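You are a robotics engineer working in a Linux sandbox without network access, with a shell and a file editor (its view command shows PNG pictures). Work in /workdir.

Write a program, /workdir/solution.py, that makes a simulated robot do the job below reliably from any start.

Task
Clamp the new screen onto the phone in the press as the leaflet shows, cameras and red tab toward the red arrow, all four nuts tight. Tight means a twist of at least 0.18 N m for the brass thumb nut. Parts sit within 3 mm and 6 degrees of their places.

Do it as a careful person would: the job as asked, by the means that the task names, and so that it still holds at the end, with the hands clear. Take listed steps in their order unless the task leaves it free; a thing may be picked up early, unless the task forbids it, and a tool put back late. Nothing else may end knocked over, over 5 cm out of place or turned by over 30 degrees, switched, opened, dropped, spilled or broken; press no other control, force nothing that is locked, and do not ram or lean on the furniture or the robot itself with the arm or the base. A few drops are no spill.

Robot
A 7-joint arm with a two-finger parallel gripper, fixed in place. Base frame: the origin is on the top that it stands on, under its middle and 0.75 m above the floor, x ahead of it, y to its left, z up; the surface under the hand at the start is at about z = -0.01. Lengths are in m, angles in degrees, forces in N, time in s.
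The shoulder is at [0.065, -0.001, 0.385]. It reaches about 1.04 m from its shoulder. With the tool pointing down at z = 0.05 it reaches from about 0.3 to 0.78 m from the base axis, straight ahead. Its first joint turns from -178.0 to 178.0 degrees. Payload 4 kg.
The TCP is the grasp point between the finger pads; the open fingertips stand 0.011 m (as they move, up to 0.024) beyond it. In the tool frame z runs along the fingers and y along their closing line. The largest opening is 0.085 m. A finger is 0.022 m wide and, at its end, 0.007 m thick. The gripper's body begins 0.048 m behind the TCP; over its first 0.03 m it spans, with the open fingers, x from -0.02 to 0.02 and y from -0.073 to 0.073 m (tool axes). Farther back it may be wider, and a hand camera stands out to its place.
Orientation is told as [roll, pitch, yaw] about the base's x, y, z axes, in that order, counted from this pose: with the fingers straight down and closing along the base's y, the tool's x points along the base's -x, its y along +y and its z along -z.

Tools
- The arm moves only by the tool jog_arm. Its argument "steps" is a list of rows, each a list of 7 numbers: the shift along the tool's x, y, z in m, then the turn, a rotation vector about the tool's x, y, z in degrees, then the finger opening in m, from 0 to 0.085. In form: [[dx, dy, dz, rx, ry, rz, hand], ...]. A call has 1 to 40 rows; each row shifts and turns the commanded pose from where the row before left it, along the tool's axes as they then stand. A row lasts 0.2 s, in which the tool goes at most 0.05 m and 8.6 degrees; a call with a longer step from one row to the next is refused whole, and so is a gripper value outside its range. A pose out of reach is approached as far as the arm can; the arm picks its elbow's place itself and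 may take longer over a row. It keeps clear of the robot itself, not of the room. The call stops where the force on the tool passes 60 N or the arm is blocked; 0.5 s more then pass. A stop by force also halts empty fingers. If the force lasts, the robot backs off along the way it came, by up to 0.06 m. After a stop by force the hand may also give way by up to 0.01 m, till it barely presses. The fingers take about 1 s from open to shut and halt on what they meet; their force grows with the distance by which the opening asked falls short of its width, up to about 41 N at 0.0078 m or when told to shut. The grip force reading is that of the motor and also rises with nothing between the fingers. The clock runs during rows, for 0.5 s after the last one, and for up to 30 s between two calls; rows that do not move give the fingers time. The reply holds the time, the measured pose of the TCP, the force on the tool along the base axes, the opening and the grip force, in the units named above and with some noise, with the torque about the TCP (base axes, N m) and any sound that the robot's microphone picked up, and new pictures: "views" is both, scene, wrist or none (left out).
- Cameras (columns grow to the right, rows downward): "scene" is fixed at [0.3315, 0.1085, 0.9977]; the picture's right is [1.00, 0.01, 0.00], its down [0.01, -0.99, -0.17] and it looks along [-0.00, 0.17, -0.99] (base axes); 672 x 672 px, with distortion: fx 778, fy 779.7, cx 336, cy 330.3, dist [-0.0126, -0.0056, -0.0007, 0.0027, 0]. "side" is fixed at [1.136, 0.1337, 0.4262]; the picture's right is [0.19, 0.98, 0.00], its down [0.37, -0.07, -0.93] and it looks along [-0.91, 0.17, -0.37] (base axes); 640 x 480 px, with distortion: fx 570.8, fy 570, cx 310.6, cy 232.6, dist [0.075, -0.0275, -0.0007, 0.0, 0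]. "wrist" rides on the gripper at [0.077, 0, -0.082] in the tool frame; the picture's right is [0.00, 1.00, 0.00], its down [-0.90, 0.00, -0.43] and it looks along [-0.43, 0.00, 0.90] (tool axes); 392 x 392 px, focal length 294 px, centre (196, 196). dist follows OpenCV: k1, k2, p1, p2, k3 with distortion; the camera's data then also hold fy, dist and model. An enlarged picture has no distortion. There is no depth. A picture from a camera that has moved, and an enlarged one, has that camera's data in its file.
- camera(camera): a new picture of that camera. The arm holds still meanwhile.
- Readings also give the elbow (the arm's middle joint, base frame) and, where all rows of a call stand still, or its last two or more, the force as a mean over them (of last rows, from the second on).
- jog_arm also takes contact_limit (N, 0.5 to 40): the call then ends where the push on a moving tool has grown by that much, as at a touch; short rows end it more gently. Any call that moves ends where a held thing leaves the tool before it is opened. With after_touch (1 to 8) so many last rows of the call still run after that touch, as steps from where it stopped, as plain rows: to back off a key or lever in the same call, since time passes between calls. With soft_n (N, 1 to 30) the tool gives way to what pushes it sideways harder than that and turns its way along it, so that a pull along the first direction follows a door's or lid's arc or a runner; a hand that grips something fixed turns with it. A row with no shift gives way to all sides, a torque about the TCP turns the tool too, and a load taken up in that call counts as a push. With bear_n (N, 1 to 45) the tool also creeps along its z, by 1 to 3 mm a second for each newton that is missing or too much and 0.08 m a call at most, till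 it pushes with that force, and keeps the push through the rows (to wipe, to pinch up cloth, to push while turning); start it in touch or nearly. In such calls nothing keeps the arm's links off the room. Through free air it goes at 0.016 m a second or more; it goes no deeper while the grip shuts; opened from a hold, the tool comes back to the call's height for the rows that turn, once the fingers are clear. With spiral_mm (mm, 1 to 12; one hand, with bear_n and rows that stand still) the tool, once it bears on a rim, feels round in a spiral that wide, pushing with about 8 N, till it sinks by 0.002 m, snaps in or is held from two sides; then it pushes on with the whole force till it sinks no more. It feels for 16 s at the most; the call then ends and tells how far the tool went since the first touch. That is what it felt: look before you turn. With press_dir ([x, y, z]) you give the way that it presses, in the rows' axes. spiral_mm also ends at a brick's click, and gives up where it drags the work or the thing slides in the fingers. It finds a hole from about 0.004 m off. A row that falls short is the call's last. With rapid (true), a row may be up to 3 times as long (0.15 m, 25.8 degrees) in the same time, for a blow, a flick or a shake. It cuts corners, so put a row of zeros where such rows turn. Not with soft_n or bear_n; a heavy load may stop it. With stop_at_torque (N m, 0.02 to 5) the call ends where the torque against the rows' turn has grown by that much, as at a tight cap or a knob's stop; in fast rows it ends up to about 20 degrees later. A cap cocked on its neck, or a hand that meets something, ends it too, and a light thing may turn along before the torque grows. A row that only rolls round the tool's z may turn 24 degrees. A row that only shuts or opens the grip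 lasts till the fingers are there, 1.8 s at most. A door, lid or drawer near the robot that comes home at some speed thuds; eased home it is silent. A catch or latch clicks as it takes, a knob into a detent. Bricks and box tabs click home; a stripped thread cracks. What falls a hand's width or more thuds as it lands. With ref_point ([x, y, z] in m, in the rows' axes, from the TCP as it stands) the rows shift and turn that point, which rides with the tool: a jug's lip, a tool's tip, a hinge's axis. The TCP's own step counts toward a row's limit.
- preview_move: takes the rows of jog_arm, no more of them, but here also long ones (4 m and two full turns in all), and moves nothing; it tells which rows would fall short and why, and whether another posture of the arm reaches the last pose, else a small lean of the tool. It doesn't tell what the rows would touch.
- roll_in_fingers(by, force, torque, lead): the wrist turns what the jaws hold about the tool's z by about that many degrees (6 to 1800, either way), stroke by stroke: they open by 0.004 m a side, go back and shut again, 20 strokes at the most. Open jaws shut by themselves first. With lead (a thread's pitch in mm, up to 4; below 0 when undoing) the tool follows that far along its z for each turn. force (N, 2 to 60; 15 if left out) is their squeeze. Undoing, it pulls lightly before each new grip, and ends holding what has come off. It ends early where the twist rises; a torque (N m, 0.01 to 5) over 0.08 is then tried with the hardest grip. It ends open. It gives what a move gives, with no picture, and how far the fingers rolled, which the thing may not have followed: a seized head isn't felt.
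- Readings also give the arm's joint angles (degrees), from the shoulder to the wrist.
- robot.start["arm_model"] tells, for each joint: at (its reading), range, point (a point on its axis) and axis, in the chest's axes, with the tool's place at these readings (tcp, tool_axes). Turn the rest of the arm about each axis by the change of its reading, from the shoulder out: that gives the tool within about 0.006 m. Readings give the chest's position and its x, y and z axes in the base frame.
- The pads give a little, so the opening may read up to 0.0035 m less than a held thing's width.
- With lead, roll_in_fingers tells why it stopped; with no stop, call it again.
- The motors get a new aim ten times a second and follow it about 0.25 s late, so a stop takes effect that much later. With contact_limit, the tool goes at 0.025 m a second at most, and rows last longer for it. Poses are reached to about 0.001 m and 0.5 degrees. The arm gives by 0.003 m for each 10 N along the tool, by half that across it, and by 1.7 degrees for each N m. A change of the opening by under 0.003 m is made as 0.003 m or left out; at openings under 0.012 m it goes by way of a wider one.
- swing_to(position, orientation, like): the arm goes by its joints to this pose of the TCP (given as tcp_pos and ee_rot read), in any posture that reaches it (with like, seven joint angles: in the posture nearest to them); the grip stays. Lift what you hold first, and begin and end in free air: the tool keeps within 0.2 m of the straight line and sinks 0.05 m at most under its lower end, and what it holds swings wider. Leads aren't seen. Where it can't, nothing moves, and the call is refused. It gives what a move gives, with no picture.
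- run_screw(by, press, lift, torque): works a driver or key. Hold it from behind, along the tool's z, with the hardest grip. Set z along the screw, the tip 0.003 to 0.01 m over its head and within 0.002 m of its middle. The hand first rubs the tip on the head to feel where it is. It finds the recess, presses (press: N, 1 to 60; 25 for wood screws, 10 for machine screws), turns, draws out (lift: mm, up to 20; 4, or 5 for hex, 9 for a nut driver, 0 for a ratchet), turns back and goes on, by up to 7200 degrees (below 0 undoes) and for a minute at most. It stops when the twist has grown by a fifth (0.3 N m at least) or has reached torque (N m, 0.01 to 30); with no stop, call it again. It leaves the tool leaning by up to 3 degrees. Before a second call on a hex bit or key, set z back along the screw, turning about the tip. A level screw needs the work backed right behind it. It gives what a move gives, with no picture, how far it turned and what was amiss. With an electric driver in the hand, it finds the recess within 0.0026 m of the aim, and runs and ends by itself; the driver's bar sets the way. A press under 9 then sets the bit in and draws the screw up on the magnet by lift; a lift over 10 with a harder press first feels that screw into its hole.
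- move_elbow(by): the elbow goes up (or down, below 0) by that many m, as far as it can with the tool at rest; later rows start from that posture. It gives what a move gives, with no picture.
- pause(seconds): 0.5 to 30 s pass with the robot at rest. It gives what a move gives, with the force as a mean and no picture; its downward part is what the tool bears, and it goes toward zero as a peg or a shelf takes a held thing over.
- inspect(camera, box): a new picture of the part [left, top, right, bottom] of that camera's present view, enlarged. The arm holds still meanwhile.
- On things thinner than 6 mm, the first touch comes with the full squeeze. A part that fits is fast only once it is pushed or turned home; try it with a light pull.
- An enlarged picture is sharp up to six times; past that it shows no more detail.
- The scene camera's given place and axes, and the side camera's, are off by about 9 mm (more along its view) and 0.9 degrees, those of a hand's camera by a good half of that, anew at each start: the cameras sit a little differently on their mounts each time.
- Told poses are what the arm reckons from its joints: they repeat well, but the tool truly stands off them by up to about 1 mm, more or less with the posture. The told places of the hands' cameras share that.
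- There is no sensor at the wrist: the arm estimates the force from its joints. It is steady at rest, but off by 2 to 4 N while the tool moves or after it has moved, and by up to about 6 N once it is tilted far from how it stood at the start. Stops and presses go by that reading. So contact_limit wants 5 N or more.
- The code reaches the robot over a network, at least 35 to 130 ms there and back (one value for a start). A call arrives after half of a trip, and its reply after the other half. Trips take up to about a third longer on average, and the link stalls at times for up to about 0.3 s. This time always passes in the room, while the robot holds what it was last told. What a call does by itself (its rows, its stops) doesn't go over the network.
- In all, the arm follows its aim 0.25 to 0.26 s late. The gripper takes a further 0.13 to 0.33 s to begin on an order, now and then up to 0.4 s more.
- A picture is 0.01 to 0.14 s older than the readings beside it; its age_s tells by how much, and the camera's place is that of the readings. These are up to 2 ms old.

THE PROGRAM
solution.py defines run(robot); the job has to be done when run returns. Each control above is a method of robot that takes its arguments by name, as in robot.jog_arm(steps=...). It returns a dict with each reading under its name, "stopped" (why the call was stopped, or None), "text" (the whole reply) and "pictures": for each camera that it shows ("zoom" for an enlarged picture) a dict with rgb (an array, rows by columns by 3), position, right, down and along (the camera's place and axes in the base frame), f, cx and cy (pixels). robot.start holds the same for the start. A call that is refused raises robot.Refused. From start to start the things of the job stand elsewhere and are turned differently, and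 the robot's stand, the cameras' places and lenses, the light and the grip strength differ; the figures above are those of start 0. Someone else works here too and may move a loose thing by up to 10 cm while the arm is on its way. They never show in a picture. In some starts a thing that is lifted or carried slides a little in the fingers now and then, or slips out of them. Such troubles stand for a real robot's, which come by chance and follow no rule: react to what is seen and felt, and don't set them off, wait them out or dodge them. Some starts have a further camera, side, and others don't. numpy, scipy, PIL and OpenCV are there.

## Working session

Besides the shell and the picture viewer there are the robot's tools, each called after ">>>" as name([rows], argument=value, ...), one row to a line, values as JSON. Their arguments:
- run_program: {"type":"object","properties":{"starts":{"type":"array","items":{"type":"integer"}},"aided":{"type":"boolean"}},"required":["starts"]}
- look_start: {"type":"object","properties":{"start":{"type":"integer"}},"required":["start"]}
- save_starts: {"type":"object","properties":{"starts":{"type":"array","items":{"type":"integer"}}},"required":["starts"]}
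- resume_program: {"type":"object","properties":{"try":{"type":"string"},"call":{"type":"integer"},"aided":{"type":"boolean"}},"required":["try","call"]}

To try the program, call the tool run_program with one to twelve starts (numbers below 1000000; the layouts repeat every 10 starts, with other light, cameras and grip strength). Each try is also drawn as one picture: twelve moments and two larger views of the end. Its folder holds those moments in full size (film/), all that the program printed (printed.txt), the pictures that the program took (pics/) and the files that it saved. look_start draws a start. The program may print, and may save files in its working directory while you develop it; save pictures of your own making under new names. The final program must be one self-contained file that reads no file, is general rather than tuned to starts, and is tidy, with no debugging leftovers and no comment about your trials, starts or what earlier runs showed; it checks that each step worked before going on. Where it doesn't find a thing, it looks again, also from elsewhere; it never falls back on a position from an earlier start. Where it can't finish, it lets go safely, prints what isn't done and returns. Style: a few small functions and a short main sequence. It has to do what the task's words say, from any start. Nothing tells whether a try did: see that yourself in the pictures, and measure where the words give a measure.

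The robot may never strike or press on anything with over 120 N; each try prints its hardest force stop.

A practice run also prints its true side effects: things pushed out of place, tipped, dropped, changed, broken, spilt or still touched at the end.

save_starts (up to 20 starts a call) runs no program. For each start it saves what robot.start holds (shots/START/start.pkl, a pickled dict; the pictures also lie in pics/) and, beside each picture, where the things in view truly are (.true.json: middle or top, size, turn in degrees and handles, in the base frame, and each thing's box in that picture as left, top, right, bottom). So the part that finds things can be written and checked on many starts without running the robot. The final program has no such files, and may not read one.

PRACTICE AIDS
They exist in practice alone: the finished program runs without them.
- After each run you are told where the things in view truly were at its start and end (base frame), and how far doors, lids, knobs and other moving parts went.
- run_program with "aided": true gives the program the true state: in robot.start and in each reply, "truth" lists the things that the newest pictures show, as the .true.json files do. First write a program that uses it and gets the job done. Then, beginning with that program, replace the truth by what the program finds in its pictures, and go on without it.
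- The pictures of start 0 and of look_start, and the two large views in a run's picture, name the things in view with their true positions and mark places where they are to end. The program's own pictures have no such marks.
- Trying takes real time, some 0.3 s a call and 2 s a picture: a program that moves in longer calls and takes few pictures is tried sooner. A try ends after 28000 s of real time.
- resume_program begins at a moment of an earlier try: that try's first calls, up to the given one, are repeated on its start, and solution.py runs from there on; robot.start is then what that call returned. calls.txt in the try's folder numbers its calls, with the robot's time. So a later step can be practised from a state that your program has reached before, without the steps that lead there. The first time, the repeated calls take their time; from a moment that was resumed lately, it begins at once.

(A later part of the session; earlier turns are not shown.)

```bash
cd /workdir && cat src/g_bench.py; cat debug.py inject.py
```

```text
# ---------------------------------------------------------------- finding and taking parts

LOOKOUTS = [(-0.21, -0.02), (0, -0.13), (0, 0.1), (0.22, -0.03)]    # in the press's frame
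LEAFLET_Y = 0.18                                                    # the leaflet stands beyond
STAND_X, STAND_Y = 0.145, 0.23                                      # the robot's stand overhangs the table so far
FALLEN_TILTS = [(0, 0), (13, 0), (-13, 0), (26, 0), (-26, 0), (0, 25), (0, -25)]    # pitch, roll
FALLEN_LIFTS = range(-10, 60, 13)                                   # mm
CLOSE_TILTS = [(0, 0), (6, 0), (-6, 0), (0, 12), (0, -12), (12, 0), (-12, 0), (0, 24), (0, -24)]
GRASP_SHIFTS = [(0, 0), (0, 5), (0, 10), (10, 10), (-12, 0), (18, 15), (-25, 0), (20, 25), (30, 0), (-40, 0),
                (45, 10), (45, 25)]                                 # mm along the part, lean


class Bench:
    """The press and what is known of the things round it."""

    def __init__(self, arm, press):
        self.arm, self.press = arm, press
        self.table = press[2, 3] - BED_HEIGHT
        self.clear = self.table + 0.13          # a height at which the tool passes over everything
        self.latest = press @ frame(x=-0.1)     # where the next search begins
        self.fitted = []                        # kind and pose of each part that is in its place
        self.vacated = []                       # kind and pose of each part as it lay on its rails
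        self.missed = []                        # where the present part could not be taken
        self.felt = []                          # where the fingertips met something as they went for it

    def travel(self, goal):
        self.arm.travel(goal, self.clear)

    def laid_out_height(self, kind):
        return self.table + kind.rest + kind.thickness

    def is_laid_out(self, kind, pose):
        return abs(pose[2, 3] - self.laid_out_height(kind)) < 4 * MM and tilt_of(pose) < 3

    def is_loose(self, kind, pose):
        return ((inv(self.press) @ pose)[1, 3] < LEAFLET_Y and corners(kind, pose)[:, 2].min() > self.table - 6 * MM
                and not any(other is kind and apart(pose, place) < 0.012 for other, place in self.fitted))

    def misses_at(self, pose):
        return sum(apart(pose, other) < 0.015 for other in self.missed)

    def obstacles(self, loose):
        """Points on the press, on the fitted parts and on the given loose ones."""
        return np.vstack([carry(self.press, STUD_POINTS), carry(self.press, PRESS_EDGES[:, :3]), *self.felt,
                          *(carry(pose, kind.edges[:, :3]) for kind, pose in self.fitted + loose)])


def corners(kind, pose):
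    return box_corners(pose, kind.length / 2, kind.width / 2)


def under_stand(kind, pose):
    ends = corners(kind, pose)
    x, y, _ = np.linspace(ends[:2], ends[2:]).T
    return np.any((x < STAND_X) & (np.abs(y) < STAND_Y))


def outward(pose, by):
    """A pose shifted straight away from the robot."""
    return frame(*by * pose[:2, 3] / np.linalg.norm(pose[:2, 3])) @ pose


def search(bench, kind, fallen):
    """Poses of the loose parts of a kind, the likeliest and nearest first, in the first picture that shows any."""
    arm = bench.arm
    spots = sorted((bench.press @ frame(*spot) for spot in LOOKOUTS), key=lambda spot: apart(spot, bench.latest))
    if fallen:
        spots.insert(0, frame(*bench.latest[:2, 3], bench.press[2, 3], yaw_of(bench.press)))
    arm.rise(bench.clear)
    arm.straighten()
    for turn, spot in itertools.product((0, 35, -35), spots):
        lookout = viewpoint(spot, yaw_of(spot) + turn, 0.29)
        if not arm.reaches(lookout):
            continue
        bench.travel(lookout)
        lies = (FALLEN_TILTS, FALLEN_LIFTS) if fallen or turn else ()
        found = [(bench.misses_at(pose), share < 0.85, apart(pose, bench.press), pose)
                 for pose, share in locate(arm.view(), kind, at_height(spot, bench.laid_out_height(kind)), 0.2, *lies)
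                 if bench.is_loose(kind, pose) and bench.misses_at(pose) < (4 if share > 0.85 else 1)]
        if found:
            return [item[-1] for item in sorted(found, key=lambda item: item[:-1])]
    raise Lost(f"no loose {kind.name} was found")


def look_closely(arm, kind, guess):
    """The pose of a part that lies near a guess, or None, from a new enlarged picture."""
    view = arm.close_view(raised(guess, 4 * MM), kind.length / 2 + 0.02, kind.width / 2 + 0.02)
    level, level_share = fit_part(view, kind, [raised(levelled(guess), z * MM) for z in (0, -3, 3)], askew=False)
    if level_share > 0.85:
        return level
    pose, share = fit_part(view, kind, [raised(guess, z * MM) @ frame(0, 0, 0, 0, *tilt)
                                        for tilt in CLOSE_TILTS[:1 if kind is NUT else None]
                                        for z in (0, 6, -6, 12, 18)], askew=True)
    if level_share > max(0.75, share - 0.08):
        return level
    return pose if share > 0.7 else None


def grasp(kind, turn=0, offset=0, lean=0):
    """The tool's pose in a part's frame, turned, shifted along the part (mm) and leaning toward the camera."""
    depth = kind.bite - 0.011 * np.sin(np.radians(abs(lean)))
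    return (frame(yaw=turn) @ frame(x=offset * MM, z=-depth, pitch=lean)
            @ frame(z=fingertip_lead(kind.width)) @ DOWNWARD)


def suits_press(hold):
    """Whether fingers that hold a part so pass between the studs."""
    return np.abs(carry(inv(hold), [[0, 0, 0.02], [0, 0, -0.03]])[:, 0]).max() < 0.013


def hand_clears(bench, kind, tool, obstacles):
    """Whether the open hand can be lowered to a pose past the obstacles and the leaflet."""
    x, y, z = carry(inv(tool), obstacles).T
    height = fingertip_lead(kind.width) - z
    beyond = np.abs(y) - kind.width / 2
    touched = ((height > kind.bite - kind.thickness + 2.5 * MM) & (beyond > -4 * MM)
               & (beyond < np.interp(height, [0, 0.02, 0.045], [0.016, 0.02, 0.042]))
               & (np.abs(x) < np.interp(height, [0.035, 0.045], [0.016, 0.023])))
    return not touched.any() and carry(inv(bench.press) @ tool, [0.1, 0, -0.08])[1] < LEAFLET_Y + 0.02


def within_reach(bench, tool):
    """Whether the tool can be lowered to a pose, with a margin downward and toward the robot's base."""
    return bench.arm.reaches(at_height(tool, bench.clear), tool, raised(outward(tool, -4 * MM), -4 * MM))


def choose_grasp(bench, kind, part, others):
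    """The most central, upright and untwisted way to take a part that the arm has room for."""
    turns = sorted(range(0, 360, 15 if kind is NUT else 180),
                   key=lambda turn: abs(wrap(yaw_of(part) + turn - yaw_of(bench.press))))
    ways = [grasp(kind, turn, *shift) for turn in turns for shift in GRASP_SHIFTS[:1 if kind is NUT else None]]
    obstacles = bench.obstacles([(kind, other) for other in others])
    for way in sorted(ways, key=lambda way: not suits_press(inv(way))):
        if hand_clears(bench, kind, part @ way, obstacles) and within_reach(bench, part @ way):
            return way
    raise Trouble(f"the {kind.name} is out of reach")


def hover_over(bench, kind, part, others):
    """Bring the open hand over a part and measure it from there; returns its pose and the grasp."""
    for _ in range(3):
        way = choose_grasp(bench, kind, part, others)
        if kind is NUT:
            part, way = part @ frame(yaw=yaw_of(way)), grasp(NUT)
        bench.travel(part @ frame(z=kind.bite + 0.02) @ way)
        guess, part = part, look_closely(bench.arm, kind, part)
        if part is None:
            break
        if np.abs(corners(kind, part) - corners(kind, guess)).max() < 4 * MM:
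            return part, way
    raise Trouble(f"the {kind.name} is not where it was seen")


def reach_down(bench, kind, part, way):
    """Feel with the open fingers how deep they can go round a part; returns the grasp that this allows."""
    arm = bench.arm
    swing = fingertip_lead(kind.width) - fingertip_lead(arm.opening)
    arm.move(part @ frame(z=kind.bite + 0.004) @ way, step=0.01)
    if not arm.lower(part @ frame(z=-swing) @ way):
        short = (inv(part) @ arm.pose)[2, 3] - way[2, 3] + swing + 0.5 * MM
        if short > kind.bite - 1.5 * MM:
            bench.felt.append(box_corners(arm.pose @ frame(z=fingertip_lead(arm.opening)), 0, arm.opening / 2))
            raise Trouble(f"the fingers met something on the way to the {kind.name}")
        way = frame(z=max(0, short)) @ way
    arm.move(part @ way)
    return way


def pick_up(bench, kind, part, others):
    """Take a part and lift it a little, out from under the robot's stand; returns its pose in the tool frame."""
    arm = bench.arm
    arm.opening = kind.width + 0.013
    part, way = hover_over(bench, kind, part, others)
    way = reach_down(bench, kind, part, way)
    arm.grip(0)
    if not arm.holds(kind):
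        raise Trouble(f"the fingers missed the {kind.name}")
    if kind.rest and bench.is_laid_out(kind, part):
        bench.vacated.append((kind, part))
    hold = inv(way) @ frame(x=-(inv(part) @ arm.pose @ inv(way))[0, 3])
    if under_stand(kind, part):
        arm.rise(arm.aim[2, 3] + 0.02)
        part = arm.aim @ hold
        while under_stand(kind, part):
            part = outward(part, 0.01)
        arm.move(part @ inv(hold), step=0.015)
    return hold


def let_go(bench, kind):
    bench.arm.grip(kind.width + 0.009)
    bench.arm.rise(bench.clear)


def put_down(bench, kind):
    """Lower what the fingers hold till it rests on something, and let go."""
    if bench.arm.holds(kind):
        bench.arm.lower(at_height(bench.arm.aim, bench.table), step=3 * MM)
    let_go(bench, kind)


def go_aside(bench, kind, hold, source):
    """Carry the held part over vacated rails where it can be taken by its middle, else over where it lay."""
    rails = (raised(pose, kind.thickness - other.thickness) @ frame(yaw=turn)
             for other, pose in reversed(bench.vacated) if other.width == kind.width for turn in (0, 180))
    spot = next((spot for spot in rails if not under_stand(kind, spot) and within_reach(bench, spot @ inv(hold))
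                 and within_reach(bench, spot @ grasp(kind, lean=5))), source)
    bench.travel(raised(spot @ inv(hold), 0.015))


# ---------------------------------------------------------------- putting parts in the press

NUDGES = [(0, 0), (0, 0), (-1, 0), (1, 0), (0, 1), (0, -1), (-2, 0), (2, 0)]    # in steps of 0.8 mm


def measure_hold(arm, kind, hold):
    """A held part's pose in the tool frame: it can slide and swing between the flat fingers."""
    if not arm.holds(kind):
        raise Trouble(f"the {kind.name} slipped out")
    view = arm.close_view(arm.pose @ hold, kind.length / 2 + 0.016, kind.width / 2 + 0.016)
    squeeze = arm.reading["width"] / kind.width if kind in (CUSHION, PAD) else 1
    guesses = [arm.pose @ hold @ frame(z=z * MM, pitch=pitch)
               for pitch in ([0] if kind is NUT else [0, 6, -6, 12, -12, 18, -18]) for z in (0, -4, -8, 4)]
    seen, share = best_fit(view, guesses, kind.edges * [1, squeeze, 1, 1, 1, 1],
                           [3, 0.7, 5, *([0.02, 0.02] if kind is NUT else [0.3, 3]), 0.02])
    if share < 0.65:
        raise Trouble(f"the {kind.name} has shifted in the fingers")
    return inv(arm.pose) @ seen


def easiest(bench, kind, hold, place):
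    """Of the ways round that a part may lie in its place, the one that twists the wrist least."""
    turns = {NUT: range(0, 360, 90), PHONE: [0], SCREEN: [0]}.get(kind, [0, 180])
    return min((place @ frame(yaw=turn) for turn in turns),
               key=lambda pose: abs(bench.arm.wrist_angle(pose @ inv(hold))))


def bring_over(bench, kind, hold, place):
    """Carry the held part over its place, low: flat parts come in between the studs if they can."""
    arm = bench.arm
    x = (inv(bench.press) @ arm.pose @ hold)[0, 3]
    if kind in (BAR, NUT) or abs(x) < 0.13:
        over = at_height(place, bench.press[2, 3] + STUD_TOP + 0.018 + kind.thickness) @ inv(hold)
        arm.travel(over, max(over[2, 3], arm.aim[2, 3] + 0.03))
    else:
        over = at_height(place, bench.press[2, 3] + GUIDE_TOP + 0.015 + kind.thickness) @ inv(hold)
        arm.travel(frame(*np.sign(x) * 0.13 * bench.press[:3, 0]) @ over, over[2, 3])
        arm.move(over, rest=1)


def insert(bench, kind, hold, place):
    """Lower the held part between the guides or over the studs, till it or the fingertips land."""
    arm = bench.arm
    rim = bench.press[2, 3] + (STUD_TOP if kind in (BAR, NUT) else GUIDE_TOP)
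    for nudge in NUDGES:
        hold = measure_hold(arm, kind, hold)
        if not suits_press(hold):
            raise Trouble(f"the {kind.name} has shifted in the fingers")
        goal = place @ frame(*np.multiply(nudge, 0.8 * MM))
        arm.move(at_height(goal, rim + kind.thickness + 4 * MM) @ inv(hold), step=0.01)
        arm.lower(raised(goal, -1.5 * MM) @ inv(hold), step=2.5 * MM, force=9)
        hold = measure_hold(arm, kind, hold)
        heights = corners(kind, arm.pose @ hold)[:, 2]
        tips_below = max(0, fingertip_lead(kind.width) - hold[2, 3] - kind.thickness)
        if heights.max() < place[2, 3] + tips_below + 4 * MM and np.ptp(heights) < 5 * MM:
            return
        arm.rise(arm.aim[2, 3] + rim + kind.thickness + 8 * MM - heights.min())
    raise Trouble(f"the {kind.name} does not go in")


def carry_in(bench, kind, place, part, *others):
    """One try at bringing a part to its place."""
    bench.missed.append(part)
    hold = pick_up(bench, kind, part, others)
    bench.missed, bench.felt = [], []
    source = bench.arm.pose @ hold
    try:
        if not suits_press(hold):
            raise Trouble(f"the {kind.name} could not be taken by its middle")
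        place = easiest(bench, kind, hold, place)
        bring_over(bench, kind, hold, place)
        insert(bench, kind, hold, place)
    except Trouble:
        if bench.arm.holds(kind):
            go_aside(bench, kind, measure_hold(bench.arm, kind, hold), source)
        raise
    let_go(bench, kind)


def look_at(bench, kind, place):
    """The pose of the part in or near a place, or None, as seen from above."""
    bench.travel(frame(*place[:2, 3], bench.clear, yaw_of(bench.arm.aim)) @ DOWNWARD)
    return look_closely(bench.arm, kind, place)


def is_seated(kind, part, place):
    return (part is not None and apart(part, place) < 3 * MM
            and np.abs(corners(kind, part) - corners(kind, place)).max() < 3.5 * MM)


def fit(bench, kind, place):
    """Bring a part to its place, beginning anew after a miss or a slip."""
    astray = None
    for attempt in range(10):
        try:
            known = astray is not None and bench.misses_at(astray) < 3
            parts = [astray] if known else search(bench, kind, fallen=attempt > 0)
            bench.latest = parts[0]
            carry_in(bench, kind, place, *parts)
            reason = f"the {kind.name} is not seated"
        except Lost:
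            raise
        except Trouble as trouble:
            reason = trouble
            put_down(bench, kind)
        stopped_at = bench.arm.pose
        astray = look_at(bench, kind, place) if apart(stopped_at, place) < 0.06 else None
        if is_seated(kind, astray, place):
            bench.fitted.append((kind, place))
            return
        bench.latest = stopped_at
    raise Trouble(reason)


# ---------------------------------------------------------------- turning the nuts

TORQUE = 0.3        # N m, with a margin over the 0.18 asked for


def met_torque(stop):
    """Whether a roll ended at the torque asked for, or slipped at one that is safely enough."""
    slipped_at = re.search(r"([\d.]+) N m", stop)
    return "torque asked for" in stop or bool(slipped_at) and float(slipped_at[1]) >= 0.22


def turn_nut(bench, nut, by, squeeze):
    """Turn the nut at a pose clockwise by an angle or until it is tight; true if it is."""
    arm = bench.arm
    arm.opening = NUT.width + 0.012
    way = raised(grasp(NUT), 2 * MM)
    bench.travel(raised(nut @ way, 0.02))
    turned, stop = 0.0, ""
    while by - turned > 20 and not stop:
        if not arm.lower(raised(frame(*nut[:3, 3], yaw_of(arm.aim)), -turned / 360 * PITCH * MM) @ way):
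            raise Trouble("the fingers met something on the way to a nut")
        arm.take(arm.robot.roll_in_fingers(by=min(1800, by - turned), force=squeeze, torque=TORQUE, lead=PITCH))
        arm.aim, arm.opening = arm.pose, arm.reading["width"]
        turned, stop = turned + max(20, arm.reading["fingers rolled"]), arm.reading["stopped"] or ""
    arm.rise(bench.clear)
    return met_torque(stop)


def tighten_all(bench, nuts):
    """Go round the nuts at least three times, since each one eases the others, till all have been tight twice."""
    times_tight = np.zeros(len(nuts))
    for lap in range(7):
        times_tight += [turn_nut(bench, nut, 300 if times else 700, squeeze=60)
                        for nut, times in zip(nuts, times_tight)]
        if lap >= 2 and times_tight.min() >= 2:
            return
    raise Trouble("the nuts do not come tight")


# ---------------------------------------------------------------- the job

def assemble(arm, to_do):
    press = measure_press(arm, search_press(arm))
    bench = Bench(arm, press)
    height = 0.0
    for kind in (CUSHION, PHONE, SCREEN, PAD, PLATE):
        height += kind.thickness
        fit(bench, kind, press @ frame(z=height))
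        to_do.pop(0)
    height += BAR.thickness
    for x in (STUD_X, -STUD_X):
        fit(bench, BAR, press @ frame(x=x, z=height, yaw=90))
    to_do.pop(0)
    nuts = []
    free_run = (THREAD_START - height) / MM / PITCH * 360
    for side, extra in ((1, -180), (-1, 180)):
        for x in (side * STUD_X, -side * STUD_X):
            place = press @ frame(x, side * STUD_Y, THREAD_START + NUT.thickness)
            fit(bench, NUT, place)
            turn_nut(bench, place, free_run + extra, squeeze=15)
            nuts.append(at_height(place, press[2, 3] + height + NUT.thickness))
    to_do.pop(0)
    tighten_all(bench, nuts)
    bench.travel(viewpoint(press, yaw_of(press), 0.22))
    if not all(is_seated(NUT, look_closely(arm, NUT, nut), nut) for nut in nuts):
        raise Trouble("a nut is tight but not down on its bar")
    to_do.pop(0)


def withdraw(arm):
    """Set down whatever the fingers still hold, and take the hand away upward."""
    with contextlib.suppress(Trouble, arm.robot.Refused):
        if arm.opening == 0 and arm.reading["width"] > 5 * MM:
            arm.lower(raised(arm.aim, -0.15), step=3 * MM)
        arm.grip(min(0.085, arm.reading["width"] + 0.01))
        arm.rise(0.2)


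def run(robot):
    to_do = ["cushion", "phone", "screen", "pad", "plate", "bars", "nuts", "tightening"]
    arm = Arm(robot)
    try:
        assemble(arm, to_do)
    except (Trouble, robot.Refused) as trouble:
        withdraw(arm)
        print(f"Stopped because {trouble}. Not done: {', '.join(to_do)}.")
    else:
        print("The screen is clamped and all four nuts are tight.")


# ================= DEV LOGGING =================
def _install():
    import pickle, functools
    np.set_printoptions(suppress=True, precision=1, linewidth=200)
    G = globals(); LOG = open('log.txt', 'w'); S = dict(arm=None, n=0, data=[]); G['_S'] = S
    def log(*a):
        t = S['arm'].reading['clock'] if S['arm'] else 0
        print(f'{t:6.1f}', *a, file=LOG, flush=True)
    G['_log'] = log
    def P(p): return f"({p[0,3]*1e3:.1f},{p[1,3]*1e3:.1f},{p[2,3]*1e3:.1f} y{yaw_of(p):.2f} t{tilt_of(p):.2f})" if p is not None else None
    def D(p): a, b = offset_of(p); return f"{a*1e3} {b}"
    def wrapf(owner, name, after):
        f = getattr(owner, name) if owner else G[name]
        @functools.wraps(f)
        def g(*a, **k):
            try: r = f(*a, **k)
            except Trouble as e:
                log('!!', name, e); raise
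            after(r, *a, **k); return r
        if owner: setattr(owner, name, g)
        else: G[name] = g
    wrapf(Arm, '__init__', lambda r, s, robot: S.update(arm=s))
    def mv(r, s, goal, step, rest=0, **o):
        log('   mv', 'L' if o else ' ', P(goal), r, D(inv(goal) @ s.pose), np.int32(s.reading['joint angles']), np.array(s.reading['wrist_force']), s.reading['width'], s.reading['stopped'] or '')
    wrapf(Arm, 'attempt', mv)
    wrapf(Arm, 'grip', lambda r, s, o: log('   grip', o, s.reading['width'], s.reading['gripper_force']))
    wrapf(Arm, 'reaches', lambda r, s, *g: r or log('   no reach', P(g[-1]), round(s.wrist_angle(g[-1]))))
    def bf(r, view, guesses, edges, give):
        pose = guesses[0]
        S['n'] += 1
        if r[1] > 0.7 or len(guesses) > 1: log('  fit', S['n'], P(r[0]), 'd', D(inv(pose) @ r[0]), f'share {r[1]:.2f}')
        if r[1] > 0.7 or len(guesses) > 1: S['data'].append(dict(n=S['n'], rgb=np.uint8(view.rgb.clip(0, 255)), pose=view.pose, told=view.told, lens=view.lens, guess=pose, fit=r[0], edges=edges, give=give, tool=S['arm'].pose))
    wrapf(None, 'best_fit', bf)
    wrapf(None, 'solve_mount', lambda r, s, p: log('MOUNT', D(r[0]), P(r[1]), [offset_of(inv(r[1]) @ t @ r[0] @ q)[0] * 1e3 for t, q in s]))
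    wrapf(None, 'measure_press', lambda r, a, p: log('PRESS', P(r), D(a.mount)))
    wrapf(None, 'search', lambda r, b, k, fallen: log('FOUND', k.name, *map(P, r)))
    wrapf(None, 'pick_up', lambda r, b, k, *a: log('PICKED', k.name, P(b.arm.pose @ r), 'hold', D(r @ DOWNWARD)))
    wrapf(None, 'insert', lambda r, b, k, h, p: log('INSERTED', k.name))
    wrapf(None, 'measure_hold', lambda r, a, k, h: log('  HOLD', D(r @ DOWNWARD), 'at', P(a.pose @ r)))
    wrapf(None, 'go_aside', lambda r, *a, **k: log('!! ASIDE'))
    wrapf(Arm, 'straighten', lambda r, s: abs(s.reading['joint angles'][4]) > 90 and log('!! FLIPPED', s.reading['joint angles']))
    wrapf(None, 'carry_in', lambda r, *a: None)
    wrapf(None, 'is_seated', lambda r, k, q, p: log('INPLACE' if r else '!! NOT IN PLACE', k.name, q is not None and D(inv(p) @ q)))
    wrapf(None, 'turn_nut', lambda r, b, n, by, squeeze: log('TURNED', D(inv(b.press) @ n)[:20], round(by), r))
    tk = Arm.take
    def take(s, r):
        tk(s, r)
        if 'fingers rolled' in r: log('  roll', P(s.pose), r['fingers rolled'], r.get('strokes'), r['width'], r['stopped'])
    Arm.take = take
    real = G['run']
    def run(robot):
        try: real(robot)
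        finally:
            log('END'); pickle.dump(S['data'], open('fits.pkl', 'wb'))
    G['run'] = run
_install()


# ================= DEV: drop each part once on its way =================
def _inject(kinds, nuts=4):
    import random
    G = globals(); S = dict(at=None, seen=set(), n=0)
    real_pick, real_fit, real_jog = G['pick_up'], G['fit'], Arm.jog
    def fit(bench, kind, place):
        S.update(armed=kind in kinds, at=None, place=place)
        real_fit(bench, kind, place)
    def pick_up(bench, kind, part, others):
        hold = real_pick(bench, kind, part, others)
        if S['armed']:
            random.seed(int(part[0, 3] * 1e7))
            S.update(armed=False, at=random.randint(1, 17 if kind not in (NUT, BAR) else 13), kind=kind)
        return hold
    def jog(arm, rows, **o):
        if S['at'] is not None and arm.opening == 0:
            k = S['at']
            if k < len(rows):
                S['at'] = None
                k = max(0, k - 2)
                rows = [r[:6] + [S['kind'].width + 0.007 if i >= k else 0] for i, r in enumerate(rows[:k + 3])]
                real_jog(arm, rows, **o)
                arm.reading['stopped'] = 'DROPPED BY HARNESS'
                _log('!! DROP', S['kind'].name, offset_of(inv(S['place']) @ arm.pose)[0] * 1e3)
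                return
            S['at'] = k - len(rows)
        real_jog(arm, rows, **o)
    def let_go(bench, kind, real=G['let_go']):
        S['at'] = None
        real(bench, kind)
    def turn_nut(bench, nut, by, squeeze):
        S['n'] += 1
        if S['n'] == nuts: raise Trouble('short run')
        return False
    G.update(fit=fit, pick_up=pick_up, let_go=let_go, turn_nut=turn_nut); Arm.jog = jog
_inject((CUSHION, PHONE, SCREEN, PAD, PLATE, BAR, NUT))
```

```bash
cd /workdir && ./build.sh debug.py && cat sm.sh lg.sh lf.sh fits.py lib.py after.py ed.py; ls runs | tail -12
```

```text
1099 solution.py
#!/bin/sh
# summary of troubles: sm.sh 017
for d in runs/$1_start*; do echo "== $d: $(tail -1 $d/printed.txt | cut -c1-110) t=$(tail -1 $d/log.txt | awk '{print $1}') seated=$(grep -c ' INPLACE' $d/log.txt) lowers=$(grep -c 'mv L' $d/log.txt)"; grep -E '!!' $d/log.txt | grep -v -E '!! (pick_up|insert|measure_hold|search|turn_nut short)|carry_in DROPPED|PLACE .* False' | sed -e 's/  */ /g' -e 's/carry_in //' | cut -c1-110 | head -${2:-6}; done
#!/bin/sh
# compact log: lg.sh run [grep -v pattern]
grep -v -E "^ *[0-9.]+ +(mv   .* True|grip)" runs/$1/log.txt | sed -e 's/  */ /g' -e 's/\[ /[/g' -e 's/ \]/]/g' -e 's/the force on the tool changed by as much.*/touch/' | cut -c1-${2:-170}
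#!/bin/sh
# full compact log between two clock times: lf.sh run t0 t1 [width]
sed -e 's/  */ /g' -e 's/\[ /[/g' -e 's/ \]/]/g' -e 's/the force on the tool changed by as much.*/touch/' -e 's/stopped in //' runs/$1/log.txt | awk -v a=$2 -v b=$3 '$1>=a && $1<=b' | cut -c1-${4:-150}
import sys,pickle
from lib import *
from dev import grid
class V2(View):
    def __init__(s,d): s.pose=d['pose'];s.told=d['told'];s.lens=d['lens'];s.rgb=np.float32(d['rgb'])
def loadfits(run): return {d['n']:d for d in pickle.load(open(f'runs/{run}/fits.pkl','rb'))}
def overlay(d,pose=None,Z=1):
    v=V2(d);im=cv2.resize(d['rgb'],None,fx=Z,fy=Z,interpolation=cv2.INTER_CUBIC)
    for P,c in ((d['guess'],(255,255,0)),(d['fit'] if pose is None else pose,(0,255,0))):
        for q in v.project(carry(P,d['edges'][::2,:3])): cv2.circle(im,tuple(np.int32(((q+.5)*Z-.5)*8)),6,c,-1,shift=3)
    cv2.putText(im,str(d['n']),(4,16),0,.6,(255,0,255),2)
    return im
if __name__=='__main__':
    F=loadfits(sys.argv[1]);ns=list(map(int,sys.argv[2:]))
    grid([overlay(F[n]) for n in ns],min(4,len(ns)),'v/a.png')
import glob
exec(''.join(open(f).read() for f in sorted(glob.glob('/workdir/src/[a-d]_*.py'))))
np.set_printoptions(suppress=True,precision=3,linewidth=170)
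# the first whole wrist picture after the last drop of each run: after.py RUN...
import sys,re,glob
from dev import *
ims=[]
for run in sys.argv[1:]:
    log=open(f'runs/{run}/log.txt').read()
    t=float(re.findall(r'([\d.]+) !! DROP',log)[-1])
    cams=[float(l.split()[1]) for l in open(f'runs/{run}/calls.txt') if l.split()[-1]=='camera']
    fs=sorted(glob.glob(f'runs/{run}/pics/*_wrist.png'))[1:]
    k=[i for i,c in enumerate(cams) if c>t][0]
    print(fs[k],len(fs),len(cams));ims.append(cv2.resize(load(fs[k])['rgb'],None,fx=1.3,fy=1.3))
grid(ims,3,'v/a.png')
def sub(f,*pairs):
    f='/workdir/'+f;s=open(f).read()
    for a,b in zip(pairs[::2],pairs[1::2]):
        assert s.count(a)==1,(f,a,s.count(a))
        s=s.replace(a,b)
    open(f,'w').write(s)
020_start14
021_start14
021_start15
021_start16
021_start18
021_start19
022_start16
023_start16
024_start20
024_start21
024_start22
024_start23
```

>>> run_program(starts=[24,25,26,27,28,29])

```text
start 24: the program ran to its end; ended at 1424 s after 387 calls; force stops 0; side effects: none; picture: runs/025_start24/film.png
truly, at the start (base frame, m): black rubber cushion middle [0.158, 0.389, 0.003], turned 2.0 degrees; screenless phone middle [0.161, 0.297, 0.004], turned 2.0 degrees; new screen middle [0.165, 0.209, 0.002], turned 2.0 degrees; orange silicone pad middle [0.536, 0.217, 0.003], turned -17.0 degrees; pressure plate middle [0.562, 0.301, 0.005], turned -17.0 degrees; red clamp bar middle [0.585, 0.377, 0.005], turned -17.0 degrees; red clamp bar middle [0.601, 0.429, 0.005], turned -17.0 degrees; brass thumb nut middle [0.391, 0.193, -0.002], turned 78.0 degrees; brass thumb nut middle [0.383, 0.474, -0.002], turned -124.0 degrees; brass thumb nut middle [0.222, 0.475, -0.002],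 turned -60.0 degrees; brass thumb nut middle [0.285, 0.174, -0.002], turned -36.0 degrees; grey press parts mat middle [0.566, 0.316, -0.005], turned -17.0 degrees; screen press leaflet middle [0.386, 0.62, 0.123], turned -2.0 degrees; return label middle [0.75, 0.434, 0.043], turned 0.0 degrees; wall charger middle [0.747, 0.342, 0.001], turned 0.0 degrees; sleeved phone middle [0.748, 0.228, -0.001], turned 90.0 degrees
truly, at the end (base frame, m): black rubber cushion middle [0.345, 0.35, 0.008], turned 0.0 degrees; screenless phone middle [0.345, 0.35, 0.014], turned 0.0 degrees; new screen middle [0.345, 0.35, 0.018], turned 0.0 degrees; orange silicone pad middle [0.345, 0.35, 0.023], turned 0.0 degrees; pressure plate middle [0.345, 0.35, 0.031], turned 0.0 degrees; red clamp bar middle [0.383, 0.351, 0.041], turned 90.0 degrees; red clamp bar middle [0.308, 0.349, 0.041], turned 90.0 degrees; brass thumb nut middle [0.307, 0.398, 0.054], turned 20.0 degrees; brass thumb nut middle [0.383, 0.398, 0.054], turned -134.0 degrees; brass thumb nut middle [0.383, 0.302, 0.054], turned 120.0 degrees; brass thumb nut middle [0.307, 0.302, 0.054], turned 144.0 degrees; screen press leaflet middle [0.386, 0.62, 0.123], turned -2.0 degrees; grey phone mat middle [0.161, 0.299, -0.005], turned 2.0 degrees; grey press parts mat middle [0.566, 0.316, -0.005], turned -17.0 degrees; return label middle [0.75, 0.434, 0.043], turned 0.0 degrees; wall charger middle [0.747, 0.342, 0.001], turned 0.0 degrees
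The screen is clamped and all four nuts are tight.

start 25: the program ran to its end; ended at 1379 s after 416 calls; force stops 0; side effects: none; picture: runs/025_start25/film.png
truly, at the start (base frame, m): black rubber cushion middle [0.307, -0.118, 0.013], turned -43.0 degrees; screenless phone middle [0.244, -0.185, 0.014], turned -43.0 degrees; new screen middle [0.183, -0.249, 0.012], turned -43.0 degrees; orange silicone pad middle [0.479, -0.504, 0.013], turned -38.0 degrees; pressure plate middle [0.532, -0.434, 0.015], turned -38.0 degrees; red clamp bar middle [0.581, -0.371, 0.015], turned -38.0 degrees; red clamp bar middle [0.614, -0.328, 0.015], turned -38.0 degrees; brass thumb nut middle [0.414, -0.107, 0.008], turned -4.0 degrees; brass thumb nut middle [0.313, -0.364, 0.008], turned -16.0 degrees; brass thumb nut middle [0.364, -0.423, 0.008], turned -12.0 degrees; brass thumb nut middle [0.234, -0.363, 0.008], turned 137.0 degrees; yellow scrap dish middle [-0.125, -0.45, 0.018], turned 45.0 degrees; grey phone mat middle [0.245, -0.183, 0.005], turned -43.0 degrees
truly, at the end (base frame, m): black rubber cushion middle [0.421, -0.279, 0.018], turned -45.0 degrees; screenless phone middle [0.421, -0.28, 0.024], turned -45.0 degrees; new screen middle [0.421, -0.279, 0.028], turned -45.0 degrees; orange silicone pad middle [0.42, -0.279, 0.033], turned -45.0 degrees; pressure plate middle [0.421, -0.279, 0.041], turned -45.0 degrees; red clamp bar middle [0.448, -0.307, 0.051], turned 45.0 degrees; red clamp bar middle [0.394, -0.253, 0.051], turned 45.0 degrees; brass thumb nut middle [0.481, -0.272, 0.064], turned -112.0 degrees; brass thumb nut middle [0.428, -0.219, 0.064], turned -170.0 degrees; brass thumb nut middle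 [0.36, -0.286, 0.064], turned 146.0 degrees; brass thumb nut middle [0.414, -0.34, 0.064], turned -47.0 degrees; grey press parts mat middle [0.542, -0.422, 0.005], turned -38.0 degrees; screen press leaflet middle [0.623, -0.11, 0.133], turned -45.0 degrees; grey phone mat middle [0.245, -0.183, 0.005], turned -43.0 degrees; return label middle [0.766, -0.506, 0.053], turned -45.0 degrees; wall charger middle [0.699, -0.569, 0.011], turned -45.0 degrees
The screen is clamped and all four nuts are tight.

start 26: the program ran to its end; ended at 1401 s after 391 calls; force stops 0; side effects: none; picture: runs/025_start26/film.png
truly, at the start (base frame, m): black rubber cushion middle [0.12, 0.431, 0.003], turned 9.0 degrees; screenless phone middle [0.134, 0.34, 0.004], turned 9.0 degrees; new screen middle [0.147, 0.253, 0.002], turned 9.0 degrees; orange silicone pad middle [0.566, 0.229, 0.003], turned 8.0 degrees; pressure plate middle [0.554, 0.317, 0.005], turned 8.0 degrees; red clamp bar middle [0.543, 0.396, 0.005], turned 8.0 degrees; red clamp bar middle [0.535, 0.449, 0.005], turned 8.0 degrees; brass thumb nut middle [0.301, 0.151, -0.002], turned 125.0 degrees; brass thumb nut middle [0.411, 0.457, -0.002], turned -74.0 degrees; brass thumb nut middle [0.326, 0.222, -0.002], turned -63.0 degrees; brass thumb nut middle [0.419, 0.199, -0.002], turned 46.0 degrees; grey phone mat middle [0.133, 0.342, -0.005], turned 9.0 degrees; screen press leaflet middle [0.332, 0.615, 0.123], turned -2.0 degrees
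truly, at the end (base frame, m): black rubber cushion middle [0.345, 0.35, 0.008], turned 0.0 degrees; screenless phone middle [0.345, 0.35, 0.014], turned 0.0 degrees; new screen middle [0.345, 0.35, 0.018], turned 0.0 degrees; orange silicone pad middle [0.345, 0.35, 0.023], turned 0.0 degrees; pressure plate middle [0.345, 0.35, 0.031], turned 0.0 degrees; red clamp bar middle [0.383, 0.351, 0.041], turned 90.0 degrees; red clamp bar middle [0.308, 0.351, 0.041], turned 90.0 degrees; brass thumb nut middle [0.383, 0.302, 0.054], turned -66.0 degrees; brass thumb nut middle [0.383, 0.398, 0.054], turned -90.0 degrees; brass thumb nut middle [0.307, 0.398, 0.054], turned -119.0 degrees; brass thumb nut middle [0.307, 0.302, 0.054], turned -133.0 degrees; screen press leaflet middle [0.332, 0.615, 0.123], turned -2.0 degrees; grey press parts mat middle [0.552, 0.332, -0.005], turned 8.0 degrees; grey phone mat middle [0.133, 0.342, -0.005], turned 9.0 degrees; return label middle [0.75, 0.434, 0.043], turned 0.0 degrees; wall charger middle [0.747, 0.342, 0.001], turned 0.0 degrees
The screen is clamped and all four nuts are tight.

start 27: the program ran to its end; ended at 1472 s after 456 calls; force stops 0; side effects: none; picture: runs/025_start27/film.png
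truly, at the start (base frame, m): black rubber cushion middle [0.151, 0.435, 0.003], turned -19.0 degrees; screenless phone middle [0.122, 0.348, 0.004], turned -19.0 degrees; new screen middle [0.094, 0.264, 0.002], turned -19.0 degrees; orange silicone pad middle [0.533, 0.204, 0.003], turned -5.0 degrees; pressure plate middle [0.541, 0.292, 0.005], turned -5.0 degrees; red clamp bar middle [0.548, 0.372, 0.005], turned -5.0 degrees; red clamp bar middle [0.553, 0.425, 0.005], turned -5.0 degrees; brass thumb nut middle [0.406, 0.22, -0.002], turned -87.0 degrees; brass thumb nut middle [0.288, 0.234, -0.002], turned 153.0 degrees; brass thumb nut middle [0.412, 0.151, -0.002], turned -64.0 degrees; brass thumb nut middle [0.349, 0.148, -0.002], turned 5.0 degrees; grey phone mat middle [0.122, 0.35, -0.005], turned -19.0 degrees; screen box middle [-0.18, 0.425, 0.015], turned -4.0 degrees; screen press leaflet middle [0.347, 0.619, 0.123], turned -1.0 degrees; sleeve box middle [-0.24, 0.565, 0.015], turned 6.0 degrees
truly, at the end (base frame, m): black rubber cushion middle [0.345, 0.35, 0.008], turned 0.0 degrees; screenless phone middle [0.345, 0.35, 0.013], turned 0.0 degrees; new screen middle [0.344, 0.35, 0.018], turned 0.0 degrees; orange silicone pad middle [0.345, 0.35, 0.023], turned 0.0 degrees; pressure plate middle [0.345, 0.35, 0.031], turned 0.0 degrees; red clamp bar middle [0.383, 0.35, 0.041], turned 90.0 degrees; red clamp bar middle [0.307, 0.35, 0.041], turned 90.0 degrees; brass thumb nut middle [0.307, 0.398, 0.054], turned 147.0 degrees; brass thumb nut middle [0.383, 0.398, 0.054], turned 48.0 degrees; brass thumb nut middle [0.307, 0.302, 0.054], turned 101.0 degrees; brass thumb nut middle [0.383, 0.302, 0.054], turned 177.0 degrees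; grey press parts mat middle [0.542, 0.308, -0.005], turned -5.0 degrees; screen press leaflet middle [0.347, 0.619, 0.123], turned -1.0 degrees; grey phone mat middle [0.122, 0.35, -0.005], turned -19.0 degrees; return label middle [0.75, 0.434, 0.043], turned 0.0 degrees; wall charger middle [0.747, 0.342, 0.001], turned 0.0 degrees
truly, parts that move: teal mailer left inner wall turns from 90 (shut) to 0 (open) degrees: 0 at the start, 0 to 0 on the way, 0 at the end
The screen is clamped and all four nuts are tight.

start 28: the program ran to its end; ended at 1402 s after 429 calls; force stops 0; side effects: none; picture: runs/025_start28/film.png
truly, at the start (base frame, m): black rubber cushion middle [0.277, -0.107, 0.013], turned -48.0 degrees; screenless phone middle [0.209, -0.169, 0.014], turned -48.0 degrees; new screen middle [0.144, -0.228, 0.012], turned -48.0 degrees; orange silicone pad middle [0.464, -0.519, 0.013], turned -41.0 degrees; pressure plate middle [0.523, -0.453, 0.015], turned -41.0 degrees; red clamp bar middle [0.576, -0.393, 0.015], turned -41.0 degrees; red clamp bar middle [0.611, -0.353, 0.015], turned -41.0 degrees; brass thumb nut middle [0.281, -0.308, 0.008], turned -128.0 degrees; brass thumb nut middle [0.423, -0.121, 0.008], turned 112.0 degrees; brass thumb nut middle [0.484, -0.203, 0.008], turned 64.0 degrees; brass thumb nut middle [0.34, -0.383, 0.008], turned -3.0 degrees; screen press leaflet middle [0.578, -0.062, 0.133], turned -46.0 degrees
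truly, at the end (base frame, m): black rubber cushion middle [0.421, -0.279, 0.018], turned -45.0 degrees; screenless phone middle [0.421, -0.279, 0.024], turned -45.0 degrees; new screen middle [0.42, -0.279, 0.028], turned -45.0 degrees; orange silicone pad middle [0.421, -0.279, 0.033], turned -45.0 degrees; pressure plate middle [0.421, -0.279, 0.041], turned -45.0 degrees; red clamp bar middle [0.447, -0.307, 0.051], turned -135.0 degrees; red clamp bar middle [0.394, -0.253, 0.051], turned 45.0 degrees; brass thumb nut middle [0.36, -0.286, 0.064], turned 47.0 degrees; brass thumb nut middle [0.428, -0.219, 0.064], turned -30.0 degrees; brass thumb nut middle [0.481, -0.272, 0.064], turned -52.0 degrees; brass thumb nut middle [0.414, -0.34, 0.064], turned 173.0 degrees; grey press parts mat middle [0.533, -0.441, 0.005], turned -41.0 degrees; screen press leaflet middle [0.578, -0.062, 0.133], turned -46.0 degrees; grey phone mat middle [0.211, -0.167, 0.005], turned -48.0 degrees; return label middle [0.766, -0.506, 0.053], turned -45.0 degrees; wall charger middle [0.699, -0.569, 0.011], turned -45.0 degrees
truly, parts that move: curing button slides from 0 (shut) to 2 (open) mm: -0 at the start, -0 to -0 on the way, -0 at the end; teal mailer left inner wall turns from 90 (shut) to 0 (open) degrees: 0 at the start, 0 to 0 on the way, 0 at the end
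The screen is clamped and all four nuts are tight.

start 29: the program ran to its end; ended at 1558 s after 437 calls; force stops 0; side effects: none; picture: runs/025_start29/film.png
truly, at the start (base frame, m): black rubber cushion middle [0.319, -0.068, 0.013], turned -32.0 degrees; screenless phone middle [0.27, -0.146, 0.014], turned -32.0 degrees; new screen middle [0.224, -0.221, 0.012], turned -32.0 degrees; orange silicone pad middle [0.439, -0.5, 0.013], turned -60.0 degrees; pressure plate middle [0.515, -0.457, 0.015], turned -60.0 degrees; red clamp bar middle [0.584, -0.417, 0.015], turned -60.0 degrees; red clamp bar middle [0.631, -0.39, 0.015], turned -60.0 degrees; brass thumb nut middle [0.473, -0.184, 0.008], turned 97.0 degrees; brass thumb nut middle [0.305, -0.314, 0.008], turned 154.0 degrees; brass thumb nut middle [0.354, -0.34, 0.008], turned 27.0 degrees; brass thumb nut middle [0.33, -0.411, 0.008], turned -62.0 degrees; yellow scrap dish middle [-0.125, -0.45, 0.018], turned 45.0 degrees
truly, at the end (base frame, m): black rubber cushion middle [0.42, -0.279, 0.018], turned -45.0 degrees; screenless phone middle [0.421, -0.279, 0.024], turned -45.0 degrees; new screen middle [0.421, -0.279, 0.028], turned -45.0 degrees; orange silicone pad middle [0.421, -0.279, 0.033], turned -45.0 degrees; pressure plate middle [0.421, -0.279, 0.041], turned -45.0 degrees; red clamp bar middle [0.447, -0.306, 0.051], turned 45.0 degrees; red clamp bar middle [0.393, -0.252, 0.051], turned 45.0 degrees; brass thumb nut middle [0.414, -0.34, 0.064], turned -103.0 degrees; brass thumb nut middle [0.428, -0.219, 0.064], turned -35.0 degrees; brass thumb nut middle [0.481, -0.272, 0.064], turned 3.0 degrees; brass thumb nut middle [0.36, -0.286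, 0.064], turned 104.0 degrees; screen press leaflet middle [0.642, -0.131, 0.133], turned -47.0 degrees; grey press parts mat middle [0.529, -0.449, 0.005], turned -60.0 degrees; grey phone mat middle [0.271, -0.144, 0.005], turned -32.0 degrees; return label middle [0.766, -0.506, 0.053], turned -45.0 degrees; wall charger middle [0.699, -0.569, 0.011], turned -45.0 degrees
The screen is clamped and all four nuts are tight.
```

```bash
cd /workdir && ./sm.sh 025 8; for s in 24 25 29; do echo == $s; grep -E 'roll|TURNED' runs/025_start$s/log.txt | sed -e 's/  */ /g' | cut -c1-210 | tail -26 | grep roll; done
```

```text
== runs/025_start24: The screen is clamped and all four nuts are tight. t=1423.6 seated=15 lowers=47
== runs/025_start25: The screen is clamped and all four nuts are tight. t=1378.3 seated=15 lowers=50
 634.9 !! stopped in row 4: the held thing left the tool; the commanded pose is now the measured one
== runs/025_start26: The screen is clamped and all four nuts are tight. t=1400.1 seated=15 lowers=47
 637.8 !! the thumb nut is not where it was seen
== runs/025_start27: The screen is clamped and all four nuts are tight. t=1471.3 seated=15 lowers=50
 125.6 !! ASIDE
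 125.6 !! the new screen could not be taken by its middle
 904.2 !! the thumb nut is not where it was seen
== runs/025_start28: The screen is clamped and all four nuts are tight. t=1401.1 seated=15 lowers=55
== runs/025_start29: The screen is clamped and all four nuts are tight. t=1557.6 seated=15 lowers=51
 140.6 !! ASIDE
 140.6 !! the new screen has shifted in the fingers
 147.9 !! the new screen is out of reach
 211.7 !! the new screen is not where it was seen
== 24
1030.9 roll (381.9,301.5,74.5 y-0.50 t0.78) 550.0 5 0.0374 None
1088.5 roll (382.0,397.4,74.0 y-68.90 t0.32) 468.0 5 0.0367 the twist at the wrist rose to the torque asked for
1143.2 roll (305.8,397.4,73.1 y-76.60 t0.10) 459.0 5 0.0374 the twist at the wrist rose to the torque asked for
1214.2 roll (306.0,301.5,76.8 y-35.50 t0.60) 403.0 7 0.0367 the twist at the wrist rose to the torque asked for
1241.0 roll (382.0,302.3,74.4 y-96.60 t0.22) 127.0 3 0.0374 the twist at the wrist rose to the torque asked for
1266.5 roll (382.1,397.8,74.8 y-113.90 t0.20) 105.0 3 0.0396 the twist at the wrist rose to the torque asked for
1291.9 roll (306.0,397.2,74.3 y11.20 t0.10) 47.0 2 0.0385 the twist at the wrist rose to the torque asked for
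1313.7 roll (306.3,301.0,74.9 y-7.20 t0.22) 54.0 2 0.0389 the twist at the wrist rose to the torque asked for
1333.4 roll (381.1,301.6,74.4 y-17.30 t0.14) 11.0 2 0.0385 the twist at the wrist rose to the torque asked for
1353.4 roll (382.2,397.2,74.2 y-24.60 t0.10) 21.0 2 0.04 the twist at the wrist rose to the torque asked for
1379.9 roll (306.0,397.3,74.3 y-94.80 t0.14) 138.0 3 0.0389 the twist at the wrist rose to the torque asked for
1400.5 roll (305.4,301.4,74.5 y-13.30 t0.20) 10.0 2 0.0374 the twist at the wrist rose to the torque asked for
1420.7 roll (382.7,301.2,74.9 y-35.80 t0.10) 21.0 2 0.0396 the twist at the wrist rose to the torque asked for
== 25
1038.6 roll (413.2,-340.8,85.0 y134.70 t0.40) 510.0 4 0.0389 None
1101.6 roll (481.2,-273.1,83.9 y-92.80 t0.22) 461.0 5 0.0391 the twist at the wrist rose to the torque asked for
1156.3 roll (427.6,-219.2,83.6 y-134.40 t0.51) 484.0 5 0.036 the twist at the wrist rose to the torque asked for
1189.0 roll (359.5,-287.0,85.2 y175.10 t0.22) 183.0 3 0.0372 the twist at the wrist rose to the torque asked for
1219.5 roll (413.8,-340.7,85.0 y163.50 t0.14) 178.0 3 0.0391 the twist at the wrist rose to the torque asked for
1242.7 roll (481.2,-272.4,84.7 y-45.60 t0.22) 1.0 2 0.0364 the twist at the wrist rose to the torque asked for
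1261.8 roll (428.0,-219.7,84.8 y-60.50 t0.32) 2.0 2 0.036 the twist at the wrist rose to the torque asked for
1280.2 roll (359.8,-286.9,84.8 y-57.20 t0.20) 11.0 2 0.0372 the twist at the wrist rose to the torque asked for
1299.9 roll (413.6,-340.7,85.3 y-62.90 t0.14) 17.0 2 0.0391 the twist at the wrist rose to the torque asked for
1318.6 roll (481.2,-272.5,84.7 y-45.90 t0.20) 1.0 2 0.0364 the twist at the wrist rose to the torque asked for
1337.3 roll (427.8,-219.3,84.7 y-56.60 t0.32) 9.0 2 0.0391 the twist at the wrist rose to the torque asked for
1356.5 roll (360.1,-287.2,84.9 y-57.90 t0.14) 11.0 2 0.0384 the twist at the wrist rose to the torque asked for
1375.6 roll (413.4,-340.8,85.7 y-69.40 t0.28) 21.0 2 0.0391 the twist at the wrist rose to the torque asked for
== 29
1178.1 roll (414.5,-339.9,84.6 y134.80 t0.42) 510.0 4 0.0371 None
1241.0 roll (482.4,-271.9,83.6 y-109.80 t0.00) 483.0 5 0.0378 the twist at the wrist rose to the torque asked for
1297.1 roll (428.0,-218.4,83.3 y-133.60 t0.81) 493.0 5 0.0371 the twist at the wrist rose to the torque asked for
1341.8 roll (360.7,-286.4,84.6 y-103.50 t0.30) 272.0 4 0.0378 the twist at the wrist rose to the torque asked for
1367.7 roll (415.2,-339.6,83.8 y-152.30 t0.51) 136.0 3 0.0378 the twist at the wrist rose to the torque asked for
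1391.1 roll (481.6,-270.8,85.2 y-65.40 t0.22) 21.0 2 0.0397 the twist at the wrist rose to the torque asked for
1409.7 roll (428.4,-217.8,85.2 y-53.80 t0.10) 1.0 2 0.0378 the twist at the wrist rose to the torque asked for
1431.1 roll (360.8,-286.4,83.7 y-38.80 t0.20) 51.0 2 0.0384 the twist at the wrist rose to the torque asked for
1450.5 roll (414.4,-339.5,84.5 y-65.50 t0.32) 21.0 2 0.039 the twist at the wrist rose to the torque asked for
1469.7 roll (482.3,-271.3,84.2 y-66.30 t0.10) 21.0 2 0.0397 the twist at the wrist rose to the torque asked for
1488.9 roll (428.4,-218.1,84.5 y-57.20 t0.22) 11.0 2 0.0384 the twist at the wrist rose to the torque asked for
1528.4 roll (361.0,-286.1,85.6 y-174.70 t0.28) 300.0 5 0.0381 None
1554.7 roll (414.1,-339.5,84.5 y-35.00 t0.10) 45.0 2 0.039 the twist at the wrist rose to the torque asked for
```

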